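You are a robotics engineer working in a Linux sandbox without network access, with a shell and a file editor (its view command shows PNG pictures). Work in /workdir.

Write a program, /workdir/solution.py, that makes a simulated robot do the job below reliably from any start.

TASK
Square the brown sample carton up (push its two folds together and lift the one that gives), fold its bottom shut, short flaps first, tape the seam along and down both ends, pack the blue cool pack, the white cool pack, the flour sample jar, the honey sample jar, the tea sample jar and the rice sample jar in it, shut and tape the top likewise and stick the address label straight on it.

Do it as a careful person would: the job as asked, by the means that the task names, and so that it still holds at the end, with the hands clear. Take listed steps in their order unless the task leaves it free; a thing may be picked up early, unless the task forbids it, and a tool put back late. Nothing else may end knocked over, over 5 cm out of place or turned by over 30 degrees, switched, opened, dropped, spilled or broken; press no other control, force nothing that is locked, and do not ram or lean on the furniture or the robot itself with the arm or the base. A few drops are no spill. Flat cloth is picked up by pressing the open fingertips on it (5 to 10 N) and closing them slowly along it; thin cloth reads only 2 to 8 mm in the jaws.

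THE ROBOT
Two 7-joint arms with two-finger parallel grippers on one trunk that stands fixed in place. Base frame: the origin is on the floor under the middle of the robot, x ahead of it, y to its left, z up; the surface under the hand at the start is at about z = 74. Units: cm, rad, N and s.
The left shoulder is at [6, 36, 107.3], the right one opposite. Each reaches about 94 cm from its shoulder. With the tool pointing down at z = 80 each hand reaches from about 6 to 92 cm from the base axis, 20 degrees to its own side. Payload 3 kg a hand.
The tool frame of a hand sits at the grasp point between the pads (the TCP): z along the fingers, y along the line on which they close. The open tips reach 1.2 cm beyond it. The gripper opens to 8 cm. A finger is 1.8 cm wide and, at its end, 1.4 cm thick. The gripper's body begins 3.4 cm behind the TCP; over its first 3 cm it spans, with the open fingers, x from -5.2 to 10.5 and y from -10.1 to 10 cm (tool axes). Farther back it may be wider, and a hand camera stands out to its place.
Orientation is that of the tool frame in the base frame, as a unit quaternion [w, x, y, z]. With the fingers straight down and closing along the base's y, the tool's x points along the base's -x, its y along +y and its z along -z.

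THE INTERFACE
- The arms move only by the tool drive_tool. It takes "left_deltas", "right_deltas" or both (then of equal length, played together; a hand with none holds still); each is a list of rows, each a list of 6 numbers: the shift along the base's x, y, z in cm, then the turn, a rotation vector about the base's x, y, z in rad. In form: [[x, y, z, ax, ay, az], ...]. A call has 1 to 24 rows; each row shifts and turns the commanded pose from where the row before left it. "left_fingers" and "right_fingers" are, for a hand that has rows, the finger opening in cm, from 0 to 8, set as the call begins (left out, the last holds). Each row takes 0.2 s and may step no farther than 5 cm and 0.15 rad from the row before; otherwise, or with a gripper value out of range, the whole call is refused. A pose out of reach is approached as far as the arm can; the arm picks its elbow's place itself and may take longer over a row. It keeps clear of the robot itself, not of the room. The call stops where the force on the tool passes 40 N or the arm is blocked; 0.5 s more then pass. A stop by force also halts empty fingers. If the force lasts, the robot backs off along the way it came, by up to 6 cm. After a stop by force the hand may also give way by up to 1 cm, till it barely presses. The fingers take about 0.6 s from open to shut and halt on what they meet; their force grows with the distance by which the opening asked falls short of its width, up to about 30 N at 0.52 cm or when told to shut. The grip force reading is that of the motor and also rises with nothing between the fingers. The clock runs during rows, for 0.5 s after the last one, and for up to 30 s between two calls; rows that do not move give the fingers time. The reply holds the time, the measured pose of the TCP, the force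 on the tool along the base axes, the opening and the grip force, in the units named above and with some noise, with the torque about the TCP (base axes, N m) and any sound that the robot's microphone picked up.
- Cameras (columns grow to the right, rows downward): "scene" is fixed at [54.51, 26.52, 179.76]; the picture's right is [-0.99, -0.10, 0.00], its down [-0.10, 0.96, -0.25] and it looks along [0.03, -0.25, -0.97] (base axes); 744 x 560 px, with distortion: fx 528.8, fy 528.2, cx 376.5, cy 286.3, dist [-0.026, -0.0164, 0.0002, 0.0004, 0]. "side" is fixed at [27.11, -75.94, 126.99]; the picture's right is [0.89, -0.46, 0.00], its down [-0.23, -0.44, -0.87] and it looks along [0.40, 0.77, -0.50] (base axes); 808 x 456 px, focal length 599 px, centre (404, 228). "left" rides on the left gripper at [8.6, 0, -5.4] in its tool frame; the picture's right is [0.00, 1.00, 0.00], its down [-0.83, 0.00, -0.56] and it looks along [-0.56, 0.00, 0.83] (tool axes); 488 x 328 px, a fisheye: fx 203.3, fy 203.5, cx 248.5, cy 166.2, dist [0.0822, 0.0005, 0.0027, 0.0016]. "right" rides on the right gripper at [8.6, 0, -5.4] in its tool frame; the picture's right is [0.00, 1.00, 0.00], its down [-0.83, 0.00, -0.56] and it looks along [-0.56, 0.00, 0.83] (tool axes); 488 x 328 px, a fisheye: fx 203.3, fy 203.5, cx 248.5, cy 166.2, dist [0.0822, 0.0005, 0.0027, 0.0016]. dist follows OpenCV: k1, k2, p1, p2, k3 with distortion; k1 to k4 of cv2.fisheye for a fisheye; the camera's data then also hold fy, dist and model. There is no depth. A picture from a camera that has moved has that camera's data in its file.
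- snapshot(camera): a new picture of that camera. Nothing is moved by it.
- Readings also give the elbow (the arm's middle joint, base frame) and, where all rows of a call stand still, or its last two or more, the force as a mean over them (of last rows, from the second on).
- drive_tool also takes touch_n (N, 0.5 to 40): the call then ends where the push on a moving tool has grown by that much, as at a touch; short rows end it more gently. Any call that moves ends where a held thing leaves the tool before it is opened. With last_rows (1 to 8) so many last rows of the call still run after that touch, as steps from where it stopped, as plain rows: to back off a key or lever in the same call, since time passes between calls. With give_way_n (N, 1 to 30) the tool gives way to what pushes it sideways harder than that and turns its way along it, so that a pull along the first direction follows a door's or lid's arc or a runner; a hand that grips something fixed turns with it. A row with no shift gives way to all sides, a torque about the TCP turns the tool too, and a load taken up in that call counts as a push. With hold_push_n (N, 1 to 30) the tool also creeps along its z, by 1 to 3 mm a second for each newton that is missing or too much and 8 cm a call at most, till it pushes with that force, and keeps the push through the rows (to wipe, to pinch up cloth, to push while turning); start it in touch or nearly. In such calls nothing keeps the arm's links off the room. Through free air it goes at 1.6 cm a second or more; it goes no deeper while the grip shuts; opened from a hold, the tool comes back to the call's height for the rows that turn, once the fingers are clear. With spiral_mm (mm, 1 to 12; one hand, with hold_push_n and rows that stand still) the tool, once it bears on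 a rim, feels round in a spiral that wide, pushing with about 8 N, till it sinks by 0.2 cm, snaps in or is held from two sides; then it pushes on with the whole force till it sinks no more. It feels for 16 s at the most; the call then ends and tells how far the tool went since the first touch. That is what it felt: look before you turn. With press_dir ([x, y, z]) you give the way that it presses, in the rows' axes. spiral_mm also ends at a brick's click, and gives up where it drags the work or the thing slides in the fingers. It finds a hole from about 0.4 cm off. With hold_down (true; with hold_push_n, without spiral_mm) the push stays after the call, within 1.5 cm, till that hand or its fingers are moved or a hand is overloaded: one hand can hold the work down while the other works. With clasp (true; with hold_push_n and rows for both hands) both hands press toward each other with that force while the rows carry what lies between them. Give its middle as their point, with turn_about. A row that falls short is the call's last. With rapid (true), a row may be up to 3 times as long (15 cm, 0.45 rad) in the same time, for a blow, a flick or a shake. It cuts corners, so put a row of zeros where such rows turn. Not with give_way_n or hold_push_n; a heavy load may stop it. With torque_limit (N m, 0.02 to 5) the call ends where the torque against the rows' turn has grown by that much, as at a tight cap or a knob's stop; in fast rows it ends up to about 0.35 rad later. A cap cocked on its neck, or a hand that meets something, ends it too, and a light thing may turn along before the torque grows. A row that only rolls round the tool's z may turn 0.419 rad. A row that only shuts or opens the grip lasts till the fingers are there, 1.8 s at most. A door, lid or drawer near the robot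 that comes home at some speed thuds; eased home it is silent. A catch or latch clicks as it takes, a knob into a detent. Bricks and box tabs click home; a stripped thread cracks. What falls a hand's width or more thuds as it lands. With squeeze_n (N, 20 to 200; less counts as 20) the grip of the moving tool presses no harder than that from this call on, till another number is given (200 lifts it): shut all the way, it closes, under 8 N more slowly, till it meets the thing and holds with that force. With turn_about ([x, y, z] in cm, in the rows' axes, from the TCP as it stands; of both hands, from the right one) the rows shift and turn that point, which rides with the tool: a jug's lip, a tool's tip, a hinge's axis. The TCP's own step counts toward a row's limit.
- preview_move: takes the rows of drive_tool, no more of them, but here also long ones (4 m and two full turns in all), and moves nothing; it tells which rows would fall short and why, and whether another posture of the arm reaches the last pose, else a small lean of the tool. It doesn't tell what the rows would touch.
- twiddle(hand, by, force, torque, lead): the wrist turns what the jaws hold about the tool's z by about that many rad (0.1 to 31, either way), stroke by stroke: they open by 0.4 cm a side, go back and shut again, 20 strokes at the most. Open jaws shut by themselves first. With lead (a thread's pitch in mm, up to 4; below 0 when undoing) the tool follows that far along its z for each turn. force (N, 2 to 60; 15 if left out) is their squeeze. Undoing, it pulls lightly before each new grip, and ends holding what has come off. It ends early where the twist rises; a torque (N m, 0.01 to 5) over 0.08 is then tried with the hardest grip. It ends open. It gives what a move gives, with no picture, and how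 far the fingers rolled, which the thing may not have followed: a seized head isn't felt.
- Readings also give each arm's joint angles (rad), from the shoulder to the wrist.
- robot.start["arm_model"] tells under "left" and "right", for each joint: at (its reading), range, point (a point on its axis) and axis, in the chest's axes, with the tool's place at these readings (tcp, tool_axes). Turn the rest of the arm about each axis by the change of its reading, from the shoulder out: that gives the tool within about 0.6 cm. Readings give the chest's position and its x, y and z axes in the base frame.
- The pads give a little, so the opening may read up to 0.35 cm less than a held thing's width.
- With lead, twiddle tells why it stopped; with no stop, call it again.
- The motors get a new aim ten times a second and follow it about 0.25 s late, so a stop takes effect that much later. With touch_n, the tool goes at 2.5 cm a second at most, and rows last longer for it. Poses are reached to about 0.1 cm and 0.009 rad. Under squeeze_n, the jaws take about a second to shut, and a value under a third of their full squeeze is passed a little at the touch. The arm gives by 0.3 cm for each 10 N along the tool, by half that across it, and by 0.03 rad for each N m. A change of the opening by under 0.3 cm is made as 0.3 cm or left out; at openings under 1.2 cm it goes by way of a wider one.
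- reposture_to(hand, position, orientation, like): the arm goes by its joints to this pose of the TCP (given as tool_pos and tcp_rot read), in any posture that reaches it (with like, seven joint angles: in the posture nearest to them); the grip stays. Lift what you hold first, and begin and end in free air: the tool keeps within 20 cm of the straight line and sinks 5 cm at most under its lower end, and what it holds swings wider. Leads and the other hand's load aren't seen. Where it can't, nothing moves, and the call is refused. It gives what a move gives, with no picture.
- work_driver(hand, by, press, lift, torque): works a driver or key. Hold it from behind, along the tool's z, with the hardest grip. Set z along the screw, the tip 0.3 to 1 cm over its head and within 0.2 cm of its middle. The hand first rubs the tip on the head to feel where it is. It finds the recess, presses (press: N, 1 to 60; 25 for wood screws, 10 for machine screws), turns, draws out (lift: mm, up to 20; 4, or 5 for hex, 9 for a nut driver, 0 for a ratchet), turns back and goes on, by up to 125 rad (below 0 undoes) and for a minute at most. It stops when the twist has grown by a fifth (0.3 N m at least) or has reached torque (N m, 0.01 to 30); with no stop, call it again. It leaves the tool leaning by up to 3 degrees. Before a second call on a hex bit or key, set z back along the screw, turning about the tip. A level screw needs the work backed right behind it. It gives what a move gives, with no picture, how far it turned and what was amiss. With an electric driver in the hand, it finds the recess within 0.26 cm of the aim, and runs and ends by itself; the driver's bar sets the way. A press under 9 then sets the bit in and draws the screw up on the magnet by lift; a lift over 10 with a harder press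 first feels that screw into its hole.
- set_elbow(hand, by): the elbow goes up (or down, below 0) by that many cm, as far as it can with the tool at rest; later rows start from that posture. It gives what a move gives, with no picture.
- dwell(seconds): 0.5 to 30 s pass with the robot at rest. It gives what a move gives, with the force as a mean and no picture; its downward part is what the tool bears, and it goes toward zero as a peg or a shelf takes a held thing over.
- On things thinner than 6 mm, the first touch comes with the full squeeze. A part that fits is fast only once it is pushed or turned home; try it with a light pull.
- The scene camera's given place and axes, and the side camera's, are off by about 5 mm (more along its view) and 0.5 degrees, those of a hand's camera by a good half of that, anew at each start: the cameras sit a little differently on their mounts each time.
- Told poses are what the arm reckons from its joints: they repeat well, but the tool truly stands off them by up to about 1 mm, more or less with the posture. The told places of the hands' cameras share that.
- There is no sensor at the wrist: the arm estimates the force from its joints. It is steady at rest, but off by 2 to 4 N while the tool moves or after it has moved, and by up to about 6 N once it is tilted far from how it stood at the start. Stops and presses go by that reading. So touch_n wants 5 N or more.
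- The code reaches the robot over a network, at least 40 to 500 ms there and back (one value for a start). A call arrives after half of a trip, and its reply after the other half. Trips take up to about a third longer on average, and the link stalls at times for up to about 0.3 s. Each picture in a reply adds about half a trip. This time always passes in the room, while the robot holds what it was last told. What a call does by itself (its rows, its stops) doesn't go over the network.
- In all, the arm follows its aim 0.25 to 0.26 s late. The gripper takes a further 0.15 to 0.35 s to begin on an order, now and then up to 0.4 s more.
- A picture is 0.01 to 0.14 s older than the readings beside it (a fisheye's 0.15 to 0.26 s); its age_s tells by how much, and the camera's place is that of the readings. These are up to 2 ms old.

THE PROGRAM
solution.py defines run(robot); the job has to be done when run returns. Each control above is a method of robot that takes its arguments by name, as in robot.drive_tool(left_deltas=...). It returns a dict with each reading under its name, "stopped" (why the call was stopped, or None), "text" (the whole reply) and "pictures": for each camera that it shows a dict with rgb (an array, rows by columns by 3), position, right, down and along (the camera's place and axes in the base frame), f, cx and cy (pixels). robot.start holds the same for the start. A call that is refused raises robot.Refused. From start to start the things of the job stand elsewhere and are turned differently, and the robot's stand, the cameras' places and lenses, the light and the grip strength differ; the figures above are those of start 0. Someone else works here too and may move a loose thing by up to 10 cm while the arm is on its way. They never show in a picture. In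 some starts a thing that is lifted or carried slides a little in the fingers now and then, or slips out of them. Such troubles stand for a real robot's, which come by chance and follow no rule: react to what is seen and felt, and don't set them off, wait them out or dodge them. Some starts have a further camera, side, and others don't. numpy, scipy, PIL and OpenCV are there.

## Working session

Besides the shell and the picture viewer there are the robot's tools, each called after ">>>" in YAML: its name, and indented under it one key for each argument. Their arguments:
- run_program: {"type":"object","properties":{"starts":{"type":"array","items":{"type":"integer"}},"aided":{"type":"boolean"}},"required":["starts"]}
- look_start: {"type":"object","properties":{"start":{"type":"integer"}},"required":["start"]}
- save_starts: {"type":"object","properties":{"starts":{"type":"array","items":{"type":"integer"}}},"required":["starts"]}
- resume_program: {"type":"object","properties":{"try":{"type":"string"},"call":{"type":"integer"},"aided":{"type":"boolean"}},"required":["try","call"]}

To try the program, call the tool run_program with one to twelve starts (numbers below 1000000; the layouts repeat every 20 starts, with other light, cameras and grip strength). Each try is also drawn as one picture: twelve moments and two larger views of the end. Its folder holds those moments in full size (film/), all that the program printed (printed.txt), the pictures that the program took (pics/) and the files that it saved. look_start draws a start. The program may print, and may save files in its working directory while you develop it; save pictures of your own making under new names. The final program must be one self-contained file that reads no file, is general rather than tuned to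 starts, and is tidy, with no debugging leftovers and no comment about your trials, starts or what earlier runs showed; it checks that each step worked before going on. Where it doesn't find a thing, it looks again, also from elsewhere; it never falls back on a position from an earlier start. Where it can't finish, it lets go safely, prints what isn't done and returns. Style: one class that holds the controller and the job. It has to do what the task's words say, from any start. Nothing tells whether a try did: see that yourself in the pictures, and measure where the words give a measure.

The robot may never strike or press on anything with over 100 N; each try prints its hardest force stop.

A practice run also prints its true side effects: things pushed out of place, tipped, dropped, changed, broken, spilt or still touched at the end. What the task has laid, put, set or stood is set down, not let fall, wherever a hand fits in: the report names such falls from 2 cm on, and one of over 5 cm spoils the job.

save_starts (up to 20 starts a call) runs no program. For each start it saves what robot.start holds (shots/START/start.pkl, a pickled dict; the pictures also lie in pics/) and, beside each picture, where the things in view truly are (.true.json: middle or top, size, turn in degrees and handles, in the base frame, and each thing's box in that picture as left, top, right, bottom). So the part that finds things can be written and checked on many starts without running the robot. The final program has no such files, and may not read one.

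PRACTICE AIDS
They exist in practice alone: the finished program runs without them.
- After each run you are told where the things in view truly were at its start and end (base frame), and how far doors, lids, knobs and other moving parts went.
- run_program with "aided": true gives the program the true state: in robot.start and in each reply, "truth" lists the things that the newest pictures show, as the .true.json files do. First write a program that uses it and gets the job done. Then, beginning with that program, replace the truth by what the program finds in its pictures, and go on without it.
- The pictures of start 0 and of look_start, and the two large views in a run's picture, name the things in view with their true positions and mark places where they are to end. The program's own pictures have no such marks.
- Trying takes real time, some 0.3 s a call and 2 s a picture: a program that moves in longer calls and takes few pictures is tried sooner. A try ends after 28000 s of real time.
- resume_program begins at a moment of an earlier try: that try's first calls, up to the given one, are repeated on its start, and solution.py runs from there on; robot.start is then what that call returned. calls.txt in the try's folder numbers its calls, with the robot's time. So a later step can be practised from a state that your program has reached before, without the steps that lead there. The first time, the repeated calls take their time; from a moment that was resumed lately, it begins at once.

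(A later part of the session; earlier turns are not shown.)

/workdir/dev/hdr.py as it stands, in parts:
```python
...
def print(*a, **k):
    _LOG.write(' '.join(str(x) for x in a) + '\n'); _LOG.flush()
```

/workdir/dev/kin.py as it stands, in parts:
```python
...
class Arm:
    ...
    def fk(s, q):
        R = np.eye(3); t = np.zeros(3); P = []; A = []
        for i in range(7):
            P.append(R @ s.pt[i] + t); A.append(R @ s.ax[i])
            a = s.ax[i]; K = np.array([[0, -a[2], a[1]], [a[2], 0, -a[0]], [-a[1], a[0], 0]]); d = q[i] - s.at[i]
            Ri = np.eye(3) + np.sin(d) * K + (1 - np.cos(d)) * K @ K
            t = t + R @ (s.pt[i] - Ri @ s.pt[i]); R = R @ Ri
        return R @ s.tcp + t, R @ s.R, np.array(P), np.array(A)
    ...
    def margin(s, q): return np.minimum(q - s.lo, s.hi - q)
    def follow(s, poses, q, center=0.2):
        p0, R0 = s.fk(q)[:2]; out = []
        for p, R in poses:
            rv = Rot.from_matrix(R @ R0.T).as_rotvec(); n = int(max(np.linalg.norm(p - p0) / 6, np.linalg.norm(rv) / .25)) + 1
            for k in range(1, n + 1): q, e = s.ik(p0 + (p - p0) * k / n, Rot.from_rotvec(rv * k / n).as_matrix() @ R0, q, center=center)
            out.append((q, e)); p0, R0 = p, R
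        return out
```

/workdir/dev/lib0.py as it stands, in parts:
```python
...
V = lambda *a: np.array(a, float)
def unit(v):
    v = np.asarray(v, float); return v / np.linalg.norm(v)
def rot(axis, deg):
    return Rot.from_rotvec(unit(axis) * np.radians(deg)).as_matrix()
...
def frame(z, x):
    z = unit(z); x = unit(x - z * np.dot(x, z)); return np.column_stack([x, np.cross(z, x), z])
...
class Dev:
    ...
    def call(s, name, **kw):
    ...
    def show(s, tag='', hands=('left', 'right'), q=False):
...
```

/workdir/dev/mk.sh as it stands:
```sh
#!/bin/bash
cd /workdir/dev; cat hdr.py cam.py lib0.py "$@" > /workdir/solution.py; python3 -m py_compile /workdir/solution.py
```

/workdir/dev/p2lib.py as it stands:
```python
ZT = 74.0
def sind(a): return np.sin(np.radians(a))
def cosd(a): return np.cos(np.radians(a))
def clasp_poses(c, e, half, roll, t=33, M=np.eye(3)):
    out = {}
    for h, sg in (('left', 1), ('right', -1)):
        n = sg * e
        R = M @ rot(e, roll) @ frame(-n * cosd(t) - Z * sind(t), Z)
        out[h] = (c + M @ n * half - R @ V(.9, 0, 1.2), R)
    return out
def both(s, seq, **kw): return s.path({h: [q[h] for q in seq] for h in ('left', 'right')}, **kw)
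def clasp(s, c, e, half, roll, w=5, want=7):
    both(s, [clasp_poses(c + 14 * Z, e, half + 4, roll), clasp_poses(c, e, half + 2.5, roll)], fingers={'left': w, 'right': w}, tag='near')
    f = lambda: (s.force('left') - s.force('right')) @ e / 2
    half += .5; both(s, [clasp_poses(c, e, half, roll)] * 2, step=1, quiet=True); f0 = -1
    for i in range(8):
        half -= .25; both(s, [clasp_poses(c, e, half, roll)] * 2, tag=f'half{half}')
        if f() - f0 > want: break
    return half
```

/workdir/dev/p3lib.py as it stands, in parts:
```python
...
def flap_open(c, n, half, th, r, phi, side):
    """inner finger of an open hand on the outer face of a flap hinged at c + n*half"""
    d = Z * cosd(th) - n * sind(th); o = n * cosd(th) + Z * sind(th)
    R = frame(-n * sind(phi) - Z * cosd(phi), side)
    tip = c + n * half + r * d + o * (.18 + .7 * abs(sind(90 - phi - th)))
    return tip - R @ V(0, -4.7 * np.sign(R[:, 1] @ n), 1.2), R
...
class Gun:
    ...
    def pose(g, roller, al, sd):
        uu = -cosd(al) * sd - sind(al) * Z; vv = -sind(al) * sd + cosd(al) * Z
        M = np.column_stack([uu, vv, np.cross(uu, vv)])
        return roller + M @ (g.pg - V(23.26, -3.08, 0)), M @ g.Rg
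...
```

View /workdir/v/a.png

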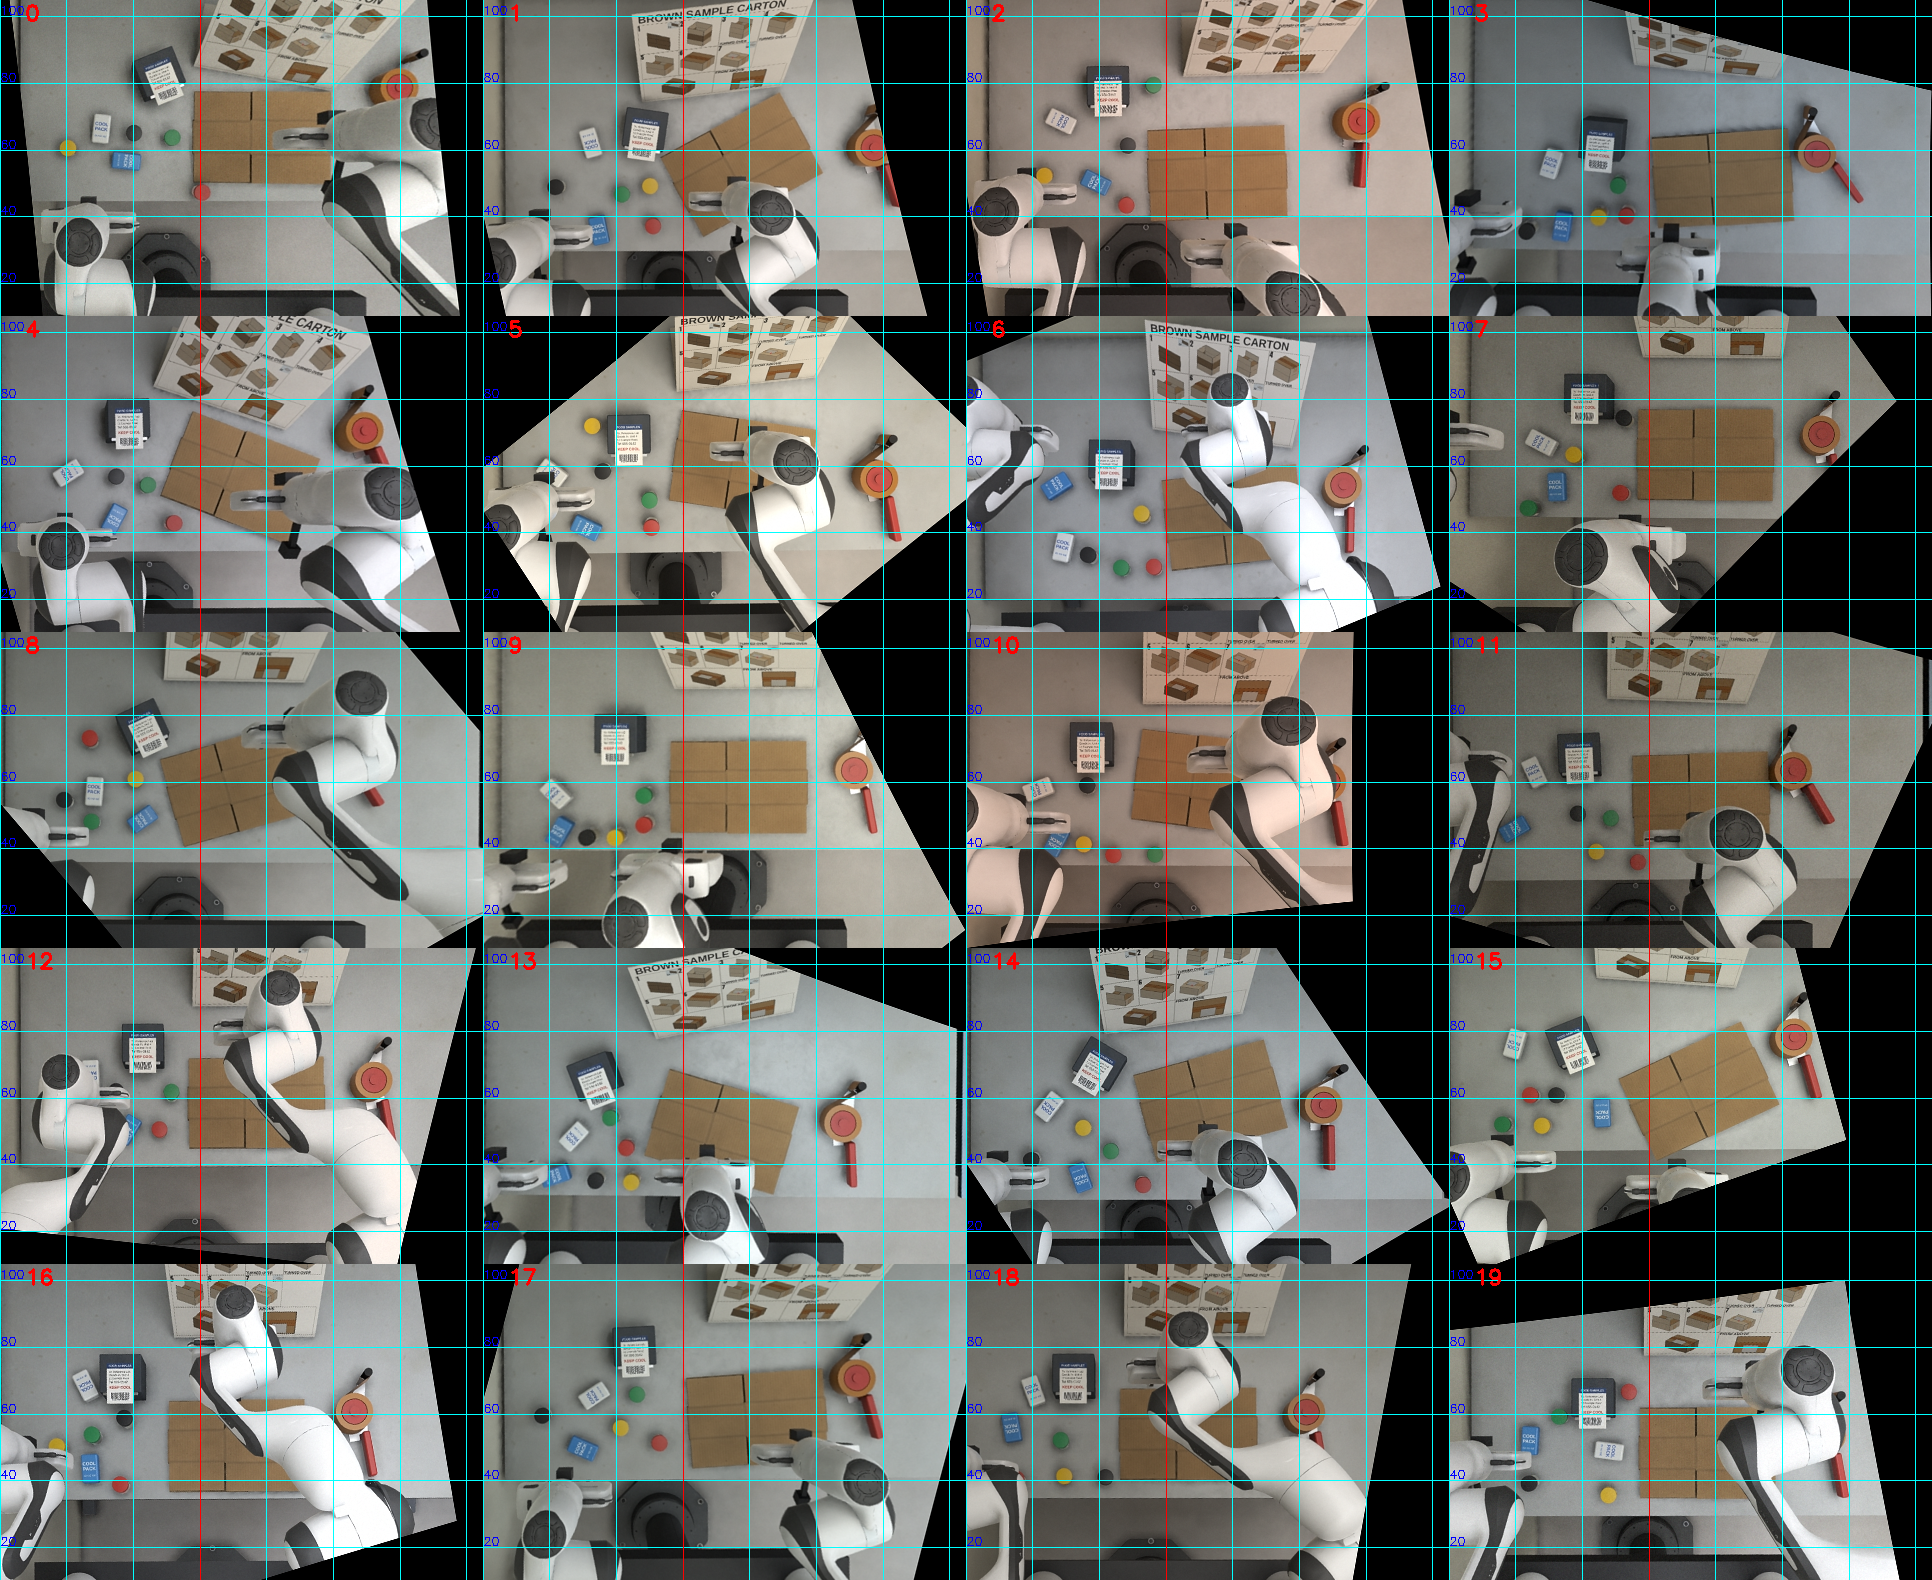

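```bash
cd /workdir/dev; cat > t.py <<'E'
import pickle,numpy as np,sys
exec(open('lib0.py').read()); exec(open('p2lib.py').read()); exec(open('p3lib.py').read())
from kin import Arm
st=pickle.load(open('/workdir/shots/9/start.pkl','rb')); A=Arm(st['arm_model']['right'])
sh=V(6,-36,107.3)
def score(g,cx,cy,hd):
    sd=rot(Z,hd)@X; out=9; dm=[]
    for zt in (92.9,84.9):
        c=V(cx,cy,zt); far=c-13.6*sd; near=c+13.6*sd
        seq=[(far-3*sd-6*Z,80),(far+1.2*Z,80),(c+1.2*Z,60),(near+1.2*Z,40),(near-6*Z,40),(near-6*Z,55)]
        q=np.array([0.0,0.5,0.1,1.6,1.0,1.3,1.1])
        P=[g.pose(p,al,sd) for p,al in seq]
        for (qq,er) in A.follow(P,q):
            m=A.margin(qq); out=min(out,m.min() if er<2e-3 else -er)
            if not(er<2e-3) : return out
            out=min(out,qq[3]-.45)
    return out
for beta in (30,10):
  g=Gun(V(0,0,0),0,beta)
  print('beta',beta)
  for cx in (50,54,58,62):
    for cy in (-8,-14,-20):
        print(cx,cy,' '.join(f'{hd}:{score(g,cx,cy,hd):5.2f}' for hd in (165,180,195,210,225,240,255,270)),flush=True)
E
time python3 t.py
```

```text
beta 30
50 -8 165:-0.09 180:-0.01 195:-0.65 210:-0.05 225: 0.25 240: 0.59 255: 0.56 270: 0.41
50 -14 165:-0.22 180:-0.84 195:-0.47 210: 0.09 225: 0.32 240: 0.66 255: 0.75 270: 0.66
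50 -20 165:-0.18 180:-0.53 195:-0.01 210: 0.21 225: 0.43 240: 0.76 255: 0.85 270: 0.69
54 -8 165:-0.18 180:-0.08 195:-0.47 210: 0.08 225: 0.36 240: 0.36 255:-0.04 270:-0.05
54 -14 165:-0.13 180:-0.85 195:-0.26 210: 0.17 225: 0.43 240: 0.58 255: 0.41 270: 0.24
54 -20 165:-0.07 180:-0.62 195:-0.11 210: 0.20 225: 0.53 240: 0.70 255: 0.58 270: 0.51
58 -8 165:-0.22 180: 0.06 195:-0.11 210: 0.16 225: 0.16 240:-0.09 255:-0.16 270:-0.17
58 -14 165:-0.20 180: 0.04 195:-0.05 210: 0.21 225: 0.42 240:-0.02 255:-0.07 270:-0.10
58 -20 165:-0.17 180:-0.73 195: 0.01 210: 0.30 225: 0.53 240: 0.27 255:-0.01 270:-0.01
62 -8 165:-0.19 180: 0.14 195: 0.05 210: 0.06 225:-0.13 240:-0.22 255:-0.27 270:-0.31
62 -14 165:-0.07 180: 0.13 195: 0.04 210: 0.32 225:-0.09 240:-0.17 255:-0.20 270:-0.23
62 -20 165: 0.03 180:-0.23 195: 0.11 210: 0.40 225:-0.04 240:-0.11 255:-0.15 270:-0.14
beta 10
50 -8 165:-0.14 180:-0.01 195:-0.34 210: 0.14 225: 0.45 240: 0.52 255: 0.16 270:-0.04
50 -14 165:-0.23 180:-0.78 195:-0.05 210: 0.20 225: 0.52 240: 0.68 255: 0.50 270: 0.39
50 -20 165:-0.31 180:-0.61 195: 0.11 210: 0.29 225: 0.62 240: 0.77 255: 0.64 270: 0.43
54 -8 165: 0.03 180: 0.09 195:-0.06 210: 0.25 225: 0.47 240:-0.04 255:-0.12 270:-0.18
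54 -14 165:-0.00 180:-0.91 195: 0.04 210: 0.30 225: 0.60 240: 0.25 255:-0.04 270:-0.09
54 -20 165:-0.07 180:-0.75 195: 0.16 210: 0.40 225: 0.67 240: 0.43 255: 0.21 270: 0.11
58 -8 165: 0.14 180: 0.16 195: 0.09 210: 0.36 225:-0.07 240:-0.17 255:-0.25 270:-0.27
58 -14 165: 0.07 180:-0.24 195: 0.12 210: 0.42 225:-0.01 240:-0.12 255:-0.15 270:-0.19
58 -20 165: 0.06 180:-0.19 195: 0.18 210: 0.50 225: 0.20 240:-0.06 255:-0.13 270:-0.14
62 -8 165: 0.22 180: 0.15 195: 0.21 210:-0.06 225:-0.20 240:-0.30 255:-0.37 270:-0.42
62 -14 165: 0.16 180: 0.04 195: 0.23 210:-0.04 225:-0.16 240:-0.22 255:-0.31 270:-0.34
62 -20 165: 0.14 180: 0.03 195: 0.29 210:-0.00 225:-0.13 240:-0.20 255:-0.26 270:-0.27
real	0m28.214s
user	0m28.313s
sys	0m0.040s
```

```bash
cd /workdir/dev
sed -n 51,60p ../runs/025_start9/calls.txt | tr '\n' ';'; cat > p7.py <<'E'
def run(robot):
    s = Dev(robot); s.keys = ('lb', 'rb')
    c = V(56.1 + 2.7, -17.8, 92.3)
    def P(th, out=0, r=4.2):
        phi = np.interp(th, [45, 100, 150], [35, 15, 8])
        return {h: flap_open(c, sg * Y, 12.2 + out, th, r, phi, -X) for h, sg in (('left', 1), ('right', -1))}
    def cyc(top, hold):
        both(s, [P(t) for t in np.linspace(70, top, 10)], step=1, tag=f'to {top}')
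        for k in range(0, hold, 30): s.call('dwell', seconds=min(30, hold - k))
        s.show(f'held {hold}')
        both(s, [P(t) for t in np.linspace(top, 70, 6)], step=1.5, tag='rest')
    both(s, [P(0, 8), P(0, 2)], fingers={'left': 8, 'right': 8}, tag='ready')
    both(s, [P(t) for t in np.linspace(0, 70, 8)], step=1, quiet=True)
    cyc(130, 0); cyc(130, 0); cyc(130, 0); cyc(130, 10); cyc(130, 30); cyc(130, 60); cyc(145, 0); cyc(155, 0); cyc(155, 10)
E
./mk.sh p2lib.py p3lib.py p7.py
```

```text
51 86.6 s drive_tool;52 88.8 s drive_tool;53 90.7 s drive_tool;54 92.7 s drive_tool;55 94.6 s drive_tool;56 96.6 s drive_tool;57 96.7 s snapshot;58 117.2 s dwell;59 119.6 s drive_tool;60 121.3 s drive_tool;
```

>>> resume_program:
  try: "024_start9"
  call: 50
  aided: true

```text
start 9: the program ran to its end; ended at 241 s after 25 calls; force stops 0; side effects: none; picture: runs/028_start9/film.png
truly, at the start (base frame, cm): brown sample carton middle [59.0, -8.5, 74.2], turned -90.0 degrees; blue cool pack middle [45.9, 35.7, 75.2], turned -120.0 degrees; brown sample carton inside top [54.5, -8.5, 82.8], turned -90.0 degrees; white cool pack middle [57.3, 36.7, 75.2], turned -44.0 degrees; flour sample jar middle [48.5, 10.0, 76.0], turned -102.0 degrees; honey sample jar middle [44.9, 18.2, 76.0], turned 13.0 degrees; tea sample jar middle [57.0, 10.0, 76.0], turned -75.0 degrees; rice sample jar middle [44.9, 26.5, 76.0], turned 106.0 degrees; address label middle [72.0, 16.5, 81.5], turned -90.0 degrees; brown sample carton left bottom flap middle [50.0, -5.0, 74.9], turned to 0.0 degrees (shut 90.0, open 0.0); brown sample carton front bottom flap middle [49.6, -8.5, 74.2], turned to 0.0 degrees (shut 90.0, open 0.0); brown sample carton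 left wall middle [59.0, -5.0, 74.9], turned to 2.0 degrees (shut 90.0, open 0.0); brown sample carton back bottom flap middle [49.6, -25.5, 75.2], turned to 0.0 degrees (shut 90.0, open 0.0); brown sample carton left top flap middle [68.0, -5.0, 74.9], turned to 0.0 degrees (shut 90.0, open 0.0); brown sample carton back wall middle [59.0, -25.5, 75.2], turned to 178.0 degrees (shut 90.0, open 0.0); brown sample carton front top flap middle [68.4, -8.5, 74.2], turned to 0.0 degrees (shut 90.0, open 0.0)
truly, at the end (base frame, cm): brown sample carton middle [47.2, -17.5, 87.6], turned -90.0 degrees; blue cool pack middle [45.9, 35.7, 75.2], turned -120.0 degrees; brown sample carton inside top [55.9, -17.5, 92.1], turned -90.0 degrees; white cool pack middle [57.3, 36.7, 75.2], turned -44.0 degrees; flour sample jar middle [48.5, 10.0, 76.0], turned -102.0 degrees; honey sample jar middle [44.9, 18.2, 76.0], turned 13.0 degrees; tea sample jar middle [57.1, 12.0, 76.0], turned -76.0 degrees; rice sample jar middle [44.9, 26.5, 76.0], turned 106.0 degrees; address label middle [72.0, 16.5, 81.5], turned -90.0 degrees; brown sample carton left wall middle [56.0, -5.4, 87.6], turned to 89.2 degrees (shut 90.0, open 0.0); brown sample carton left bottom flap middle [55.9, -9.7, 92.1], turned to 93.6 degrees (shut 90.0, open 0.0); brown sample carton right bottom flap middle [56.0, -25.5, 92.0], turned to 93.9 degrees (shut 90.0, open 0.0); brown sample carton right wall middle [55.9, -29.8, 87.6], turned to 89.2 degrees (shut 90.0, open 0.0); brown sample carton left top flap middle [56.0, -5.4, 78.7], turned to -0.0 degrees (shut 90.0, open 0.0); brown sample carton right top flap middle [55.9, -29.8, 78.7], turned to -0.0 degrees (shut 90.0, open 0.0); brown sample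 carton back bottom flap middle [64.6, -17.7, 97.0], turned to 0.0 degrees (shut 90.0, open 0.0)
truly, parts that move: brown sample carton left bottom flap turns from 90 (shut) to 0 (open) degrees: 0 at the start, 0 to 153.4 on the way, 93.6 at the end; brown sample carton front bottom flap turns from 90 (shut) to 0 (open) degrees: 0 at the start, 0 to 0 on the way, 0 at the end; brown sample carton left wall turns from 90 (shut) to 0 (open) degrees: 2 at the start, 2 to 91.1 on the way, 89.2 at the end; brown sample carton back bottom flap turns from 90 (shut) to 0 (open) degrees: 0 at the start, 0 to 0 on the way, 0 at the end; brown sample carton left top flap turns from 90 (shut) to 0 (open) degrees: 0 at the start, 0 to 0 on the way, -0 at the end; brown sample carton back wall turns from 90 (shut) to 0 (open) degrees: 178 at the start, 88.9 to 178 on the way, 90.8 at the end; brown sample carton front top flap turns from 90 (shut) to 0 (open) degrees: 0 at the start, 0 to 0 on the way, 0 at the end; brown sample carton right wall turns from 90 (shut) to 0 (open) degrees: 91.1 at the start, 89.1 to 91.1 on the way, 89.2 at the end
```

```bash
cd /workdir/dev; ./lg 220
```

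```text
/workdir/runs/028_start9/
[1] 87s ready L[58.82,1.69,94.68] F[-1,0,3] w7.99 R[58.81,-37.23,94.75] F[0,-1,-1] w7.99 C[47.5,-17.7,87.6]y-91t90 lb=-0 rb=0
[3] 92s to 130 L[58.77,-4.58,90.72] F[-1,-3,8] w7.99 R[58.88,-31.02,90.79] F[0,-1,6] w7.99 C[47.5,-17.9,87.6]y-91t90 lb=128 rb=124
[3] 92s held 0 L[58.77,-4.58,90.72] F[-1,-3,8] w7.99 R[58.88,-31.02,90.79] F[0,-1,6] w7.99 C[47.5,-17.9,87.6]y-91t90 lb=128 rb=124
[4] 93s rest L[58.78,-4.61,92.91] F[0,0,2] w7.99 R[58.88,-30.87,93.03] F[0,-2,0] w7.99 C[47.5,-17.8,87.6]y-91t90 lb=72 rb=71
[5] 96s to 130 L[58.84,-4.45,90.56] F[1,-3,6] w7.99 R[58.87,-31.0,90.6] F[1,1,3] w7.99 C[47.5,-17.8,87.6]y-91t90 lb=130 rb=127
[5] 96s held 0 L[58.84,-4.45,90.56] F[1,-3,6] w7.99 R[58.87,-31.0,90.6] F[1,1,3] w7.99 C[47.5,-17.8,87.6]y-91t90 lb=130 rb=127
[6] 98s rest L[58.79,-4.7,92.94] F[0,-1,2] w7.99 R[58.83,-30.84,93.04] F[0,-2,-1] w7.99 C[47.5,-17.7,87.6]y-91t90 lb=73 rb=71
[7] 100s to 130 L[58.81,-4.45,90.58] F[0,-2,8] w7.99 R[58.82,-31.05,90.65] F[0,0,4] w7.99 C[47.5,-17.7,87.6]y-91t90 lb=130 rb=127
[7] 100s held 0 L[58.81,-4.45,90.58] F[0,-2,8] w7.99 R[58.82,-31.05,90.65] F[0,0,4] w7.99 C[47.5,-17.7,87.6]y-91t90 lb=130 rb=127
[8] 102s rest L[58.8,-4.65,92.91] F[-1,-1,3] w7.99 R[58.89,-30.85,92.97] F[1,-1,-1] w7.99 C[47.5,-17.6,87.6]y-91t90 lb=73 rb=72
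[9] 104s to 130 L[58.85,-4.54,90.56] F[-2,-1,9] w7.99 R[58.84,-30.98,90.64] F[2,0,4] w7.99 C[47.5,-17.6,87.6]y-91t90 lb=129 rb=127
[10] 115s held 10 L[58.81,-4.53,90.55] F[-1,-2,8] w7.99 R[58.81,-31.01,90.59] F[1,0,4] w7.99 C[47.4,-17.6,87.6]y-91t90 lb=130 rb=127
[11] 117s rest L[58.8,-4.66,92.85] F[0,0,2] w7.99 R[58.84,-30.78,92.97] F[0,0,-1] w7.99 C[47.5,-17.6,87.6]y-91t90 lb=78 rb=77
[12] 119s to 130 L[58.82,-4.48,90.52] F[1,-1,7] w7.99 R[58.83,-30.93,90.57] F[1,1,2] w7.99 C[47.4,-17.6,87.6]y-91t90 lb=130 rb=127
[13] 150s held 30 L[58.81,-4.47,90.52] F[1,-2,7] w7.99 R[58.83,-30.92,90.55] F[0,1,3] w7.99 C[47.4,-17.6,87.6]y-91t90 lb=130 rb=127
[14] 152s rest L[58.77,-4.67,92.85] F[-1,0,2] w7.99 R[58.85,-30.8,93.0] F[0,-1,-1] w7.99 C[47.4,-17.6,87.6]y-91t90 lb=79 rb=77
[15] 154s to 130 L[58.81,-4.5,90.47] F[-2,-2,8] w7.99 R[58.82,-30.99,90.61] F[0,0,3] w7.99 C[47.4,-17.6,87.6]y-91t90 lb=131 rb=128
[17] 215s held 60 L[58.8,-4.5,90.46] F[-2,-2,8] w7.99 R[58.82,-30.98,90.6] F[0,0,3] w7.99 C[47.4,-17.5,87.6]y-91t90 lb=131 rb=128
[18] 217s rest L[58.73,-4.76,92.84] F[-1,-2,2] w7.99 R[58.84,-30.75,92.97] F[-1,-2,-1] w7.99 C[47.4,-17.5,87.6]y-91t90 lb=79 rb=77
[19] 220s to 145 L[58.82,-3.93,89.88] F[-1,-3,8] w7.99 R[58.87,-31.56,89.94] F[0,1,4] w7.99 C[47.3,-17.5,87.6]y-91t90 lb=144 rb=142
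[19] 220s held 0 L[58.82,-3.93,89.88] F[-1,-3,8] w7.99 R[58.87,-31.56,89.94] F[0,1,4] w7.99 C[47.3,-17.5,87.6]y-91t90 lb=144 rb=142
[20] 222s rest L[58.82,-4.7,92.87] F[-1,-1,2] w7.99 R[58.89,-30.76,93.04] F[1,-2,0] w7.99 C[47.3,-17.5,87.6]y-91t90 lb=82 rb=81
[21] 224s to 155 L[58.83,-3.47,89.47] F[0,-4,6] w7.99 R[58.82,-32.09,89.49] F[0,2,4] w7.99 C[47.3,-17.5,87.6]y-91t90 lb=153 rb=154
[21] 224s held 0 L[58.83,-3.47,89.47] F[0,-4,6] w7.99 R[58.82,-32.09,89.49] F[0,2,4] w7.99 C[47.3,-17.5,87.6]y-91t90 lb=153 rb=154
[22] 226s rest L[58.83,-4.66,92.88] F[-1,-1,2] w7.99 R[58.87,-30.78,92.95] F[1,-1,-1] w7.99 C[47.2,-17.5,87.6]y-90t90 lb=86 rb=85
[23] 228s to 155 L[58.8,-3.41,89.4] F[-1,-3,6] w7.99 R[58.86,-32.11,89.4] F[2,1,2] w7.99 C[47.3,-17.5,87.6]y-90t90 lb=153 rb=155
[24] 239s held 10 L[58.77,-3.41,89.38] F[-1,-3,6] w7.99 R[58.81,-32.1,89.42] F[1,2,2] w7.99 C[47.2,-17.5,87.6]y-90t90 lb=153 rb=154
[25] 241s rest L[58.86,-4.72,92.81] F[-1,0,2] w7.99 R[58.79,-30.76,92.95] F[0,-1,-1] w7.99 C[47.2,-17.5,87.6]y-90t90 lb=94 rb=94
```

```bash
cd /workdir/dev
cat > t.py <<'E'
import pickle,numpy as np,sys
exec(open('lib0.py').read()); exec(open('p2lib.py').read()); exec(open('p3lib.py').read())
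from kin import Arm
st=pickle.load(open('/workdir/shots/9/start.pkl','rb')); A={h:Arm(st['arm_model'][h]) for h in ('left','right')}
Q0={'left':np.array([-.4,0.3,-0.3,1.9,0.1,1.2,-.5]),'right':np.array([0.1,0.3,0.1,1.9,0,1.2,0.3])}
def run(h,P):
    out=9;qs=[]
    for (qq,er) in A[h].follow(P,Q0[h]):
        m=A[h].margin(qq); out=min(out,m.min() if er<2e-3 else -er,qq[3]-.45 if er<2e-3 else 9); qs.append(qq)
    return out,qs
def pts(h,q):
    t,R,P,_=A[h].fk(q); W=t-20.7*R[:,2]
    L=[P[1],P[3],P[5],W,t-9*R[:,2]]
    return np.vstack([np.linspace(a,b,8) for a,b in zip(L,L[1:])])
def dist(ql,qr): return np.linalg.norm(pts('left',ql)[:,None]-pts('right',qr)[None],axis=2).min()
g=Gun(V(0,0,0),0,20)
def score(cx,cy,hd):
    sd=rot(Z,hd)@X; a=-sd; m=rot(Z,-90)@sd; o={}
    def add(k,v): o[k]=min(o.get(k,99),v)
    for zt in (92.9,84.6):
        c=V(cx,cy,zt); far=c-13.6*sd; near=c+13.6*sd
        seq=[(far-3*sd-6*Z,82),(far+1.2*Z,82),(c+5*a+1.2*Z,82),(c+1.2*Z,60),(near+1.2*Z,40),(near-6*Z,40),(near-6*Z,55)]
        v,qr=run('right',[g.pose(p,al,sd) for p,al in seq]); add('gun',v)
        az=unit(m+sd); RL=frame(-az*sind(40)-Z*cosd(40),Z); R2=frame(-m*sind(45)-Z*cosd(45),Z)
        v,ql=run('left',[(c+10*m+4*sd+7*Z,RL),(c+4*sd+Z,RL),(c+6*m+Z,R2)]); add('hold',v)
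        add('d1',min(dist(ql[1],q) for q in qr[:3])); add('d2',min(dist(ql[2],q) for q in qr[2:]))
        for h,n in (('left',a),('right',-a)):
            add('sh'+h[0],run(h,[flap_open(c,n,14,0,4.2,25,m),flap_open(c,n,12.2,150,4.2,8,m)])[0])
        RB=frame(m*sind(30)-Z*cosd(30),Z); add('far',run('right',[(c-11*m+7*Z+3*a,RB),(c-3*m+Z+3*a,RB)])[0])
    for h,n in (('left',m),('right',-m)):
        P=[clasp_poses(V(cx,cy,z),m,11,r,10)[h] for z,r in ((90,0),(90,-45),(90,45),(83,45),(83,-45))]
        add('cl'+h[0],run(h,P)[0])
    return ' '.join(f'{k}{v:5.2f}' if k[0]!='d' else f'{k} {v:2.0f}' for k,v in o.items())
for cx,hds in ((46,(230,240)),(50,(220,230)),(54,(215,225)),(58,(205,215)),(61,(200,210))):
    for cy in (-10,-18):
        for hd in hds: print(cx,cy,hd,score(cx,cy,hd),flush=True)
E
time python3 t.py
```

```text
46 -10 230 gun 0.37 hold-0.31 d1 17 d2 28 shl 1.04 shr-0.20 far 0.88 cll 0.02 clr 0.62
46 -10 240 gun 0.58 hold-0.57 d1 14 d2 28 shl 0.92 shr 0.03 far 0.94 cll 0.02 clr 0.49
46 -18 230 gun 0.49 hold-0.72 d1 13 d2 28 shl 1.06 shr-0.26 far 0.79 cll-0.08 clr 0.63
46 -18 240 gun 0.70 hold-1.82 d1 15 d2 25 shl 1.09 shr 0.04 far 0.84 cll-0.10 clr 0.52
50 -10 220 gun 0.26 hold-0.09 d1 17 d2 28 shl 0.98 shr-0.09 far 0.95 cll 0.03 clr 0.63
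50 -10 230 gun 0.49 hold-0.33 d1 14 d2 28 shl 1.09 shr 0.05 far 1.02 cll-0.03 clr 0.49
50 -18 220 gun 0.38 hold-0.44 d1 16 d2 28 shl 0.78 shr-0.19 far 0.88 cll-0.08 clr 0.61
50 -18 230 gun 0.60 hold-1.62 d1 18 d2 28 shl 0.98 shr 0.04 far 0.94 cll-0.11 clr 0.49
54 -10 215 gun 0.27 hold-0.01 d1 15 d2 27 shl 0.56 shr 0.07 far 1.06 cll 0.11 clr 0.58
54 -10 225 gun 0.49 hold-0.24 d1 11 d2 28 shl 0.91 shr 0.12 far 1.14 cll-0.04 clr 0.40
54 -18 215 gun 0.38 hold-0.36 d1 14 d2 27 shl-0.04 shr-0.00 far 1.00 cll-0.01 clr 0.55
54 -18 225 gun 0.60 hold-0.68 d1 10 d2 28 shl 0.69 shr 0.10 far 1.06 cll-0.12 clr 0.36
58 -10 205 gun 0.17 hold-0.77 d1 21 d2 26 shl-1.00 shr 0.16 far 1.05 cll 0.43 clr 0.61
58 -10 215 gun 0.35 hold-0.09 d1 12 d2 26 shl-1.10 shr 0.18 far 1.13 cll 0.14 clr 0.44
58 -18 205 gun 0.26 hold-0.94 d1 18 d2 26 shl-0.29 shr 0.08 far 1.08 cll 0.26 clr 0.58
58 -18 215 gun 0.48 hold-1.23 d1 15 d2 27 shl-0.15 shr 0.13 far 1.15 cll 0.01 clr 0.40
61 -10 200 gun 0.17 hold-0.62 d1 19 d2 26 shl-0.33 shr 0.03 far 1.00 cll 0.66 clr 0.61
61 -10 210 gun-2.29 hold-0.84 d1 13 d2 20 shl-0.21 shr 0.23 far 1.08 cll 0.31 clr 0.42
61 -18 200 gun 0.23 hold-0.77 d1 17 d2 27 shl-0.43 shr 0.16 far 1.09 cll 0.50 clr 0.56
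61 -18 210 gun 0.25 hold-1.08 d1 13 d2 27 shl-0.31 shr 0.18 far 1.12 cll 0.15 clr 0.35
real	0m21.591s
user	0m21.447s
sys	0m0.115s
```

```bash
cd /workdir; ls; ls dev; wc -l dev/*.py
```

```text
__pycache__
dev
pics
runs
shots
solution.py
start0
v
cam.py
e1.py
e2.py
e3.py
e4.py
e5.py
e6.py
e7.py
f1.py
g1.py
g2.py
hdr.py
kin.py
lay.py
lg
lib0.py
mk.sh
mont.py
p1.py
p2.py
p2lib.py
p3.py
p3lib.py
p4.py
p5.py
p6.py
p7.py
t.py
t_ik.py
vw.py
   48 dev/cam.py
   15 dev/e1.py
   17 dev/e2.py
   12 dev/e3.py
   21 dev/e4.py
   29 dev/e5.py
   32 dev/e6.py
   30 dev/e7.py
   27 dev/f1.py
   26 dev/g1.py
   30 dev/g2.py
    3 dev/hdr.py
   36 dev/kin.py
   11 dev/lay.py
  110 dev/lib0.py
   18 dev/mont.py
   59 dev/p1.py
   40 dev/p2.py
   19 dev/p2lib.py
   19 dev/p3.py
   62 dev/p3lib.py
   36 dev/p4.py
   19 dev/p5.py
   22 dev/p6.py
   14 dev/p7.py
   36 dev/t.py
   16 dev/t_ik.py
   14 dev/vw.py
  821 total
```

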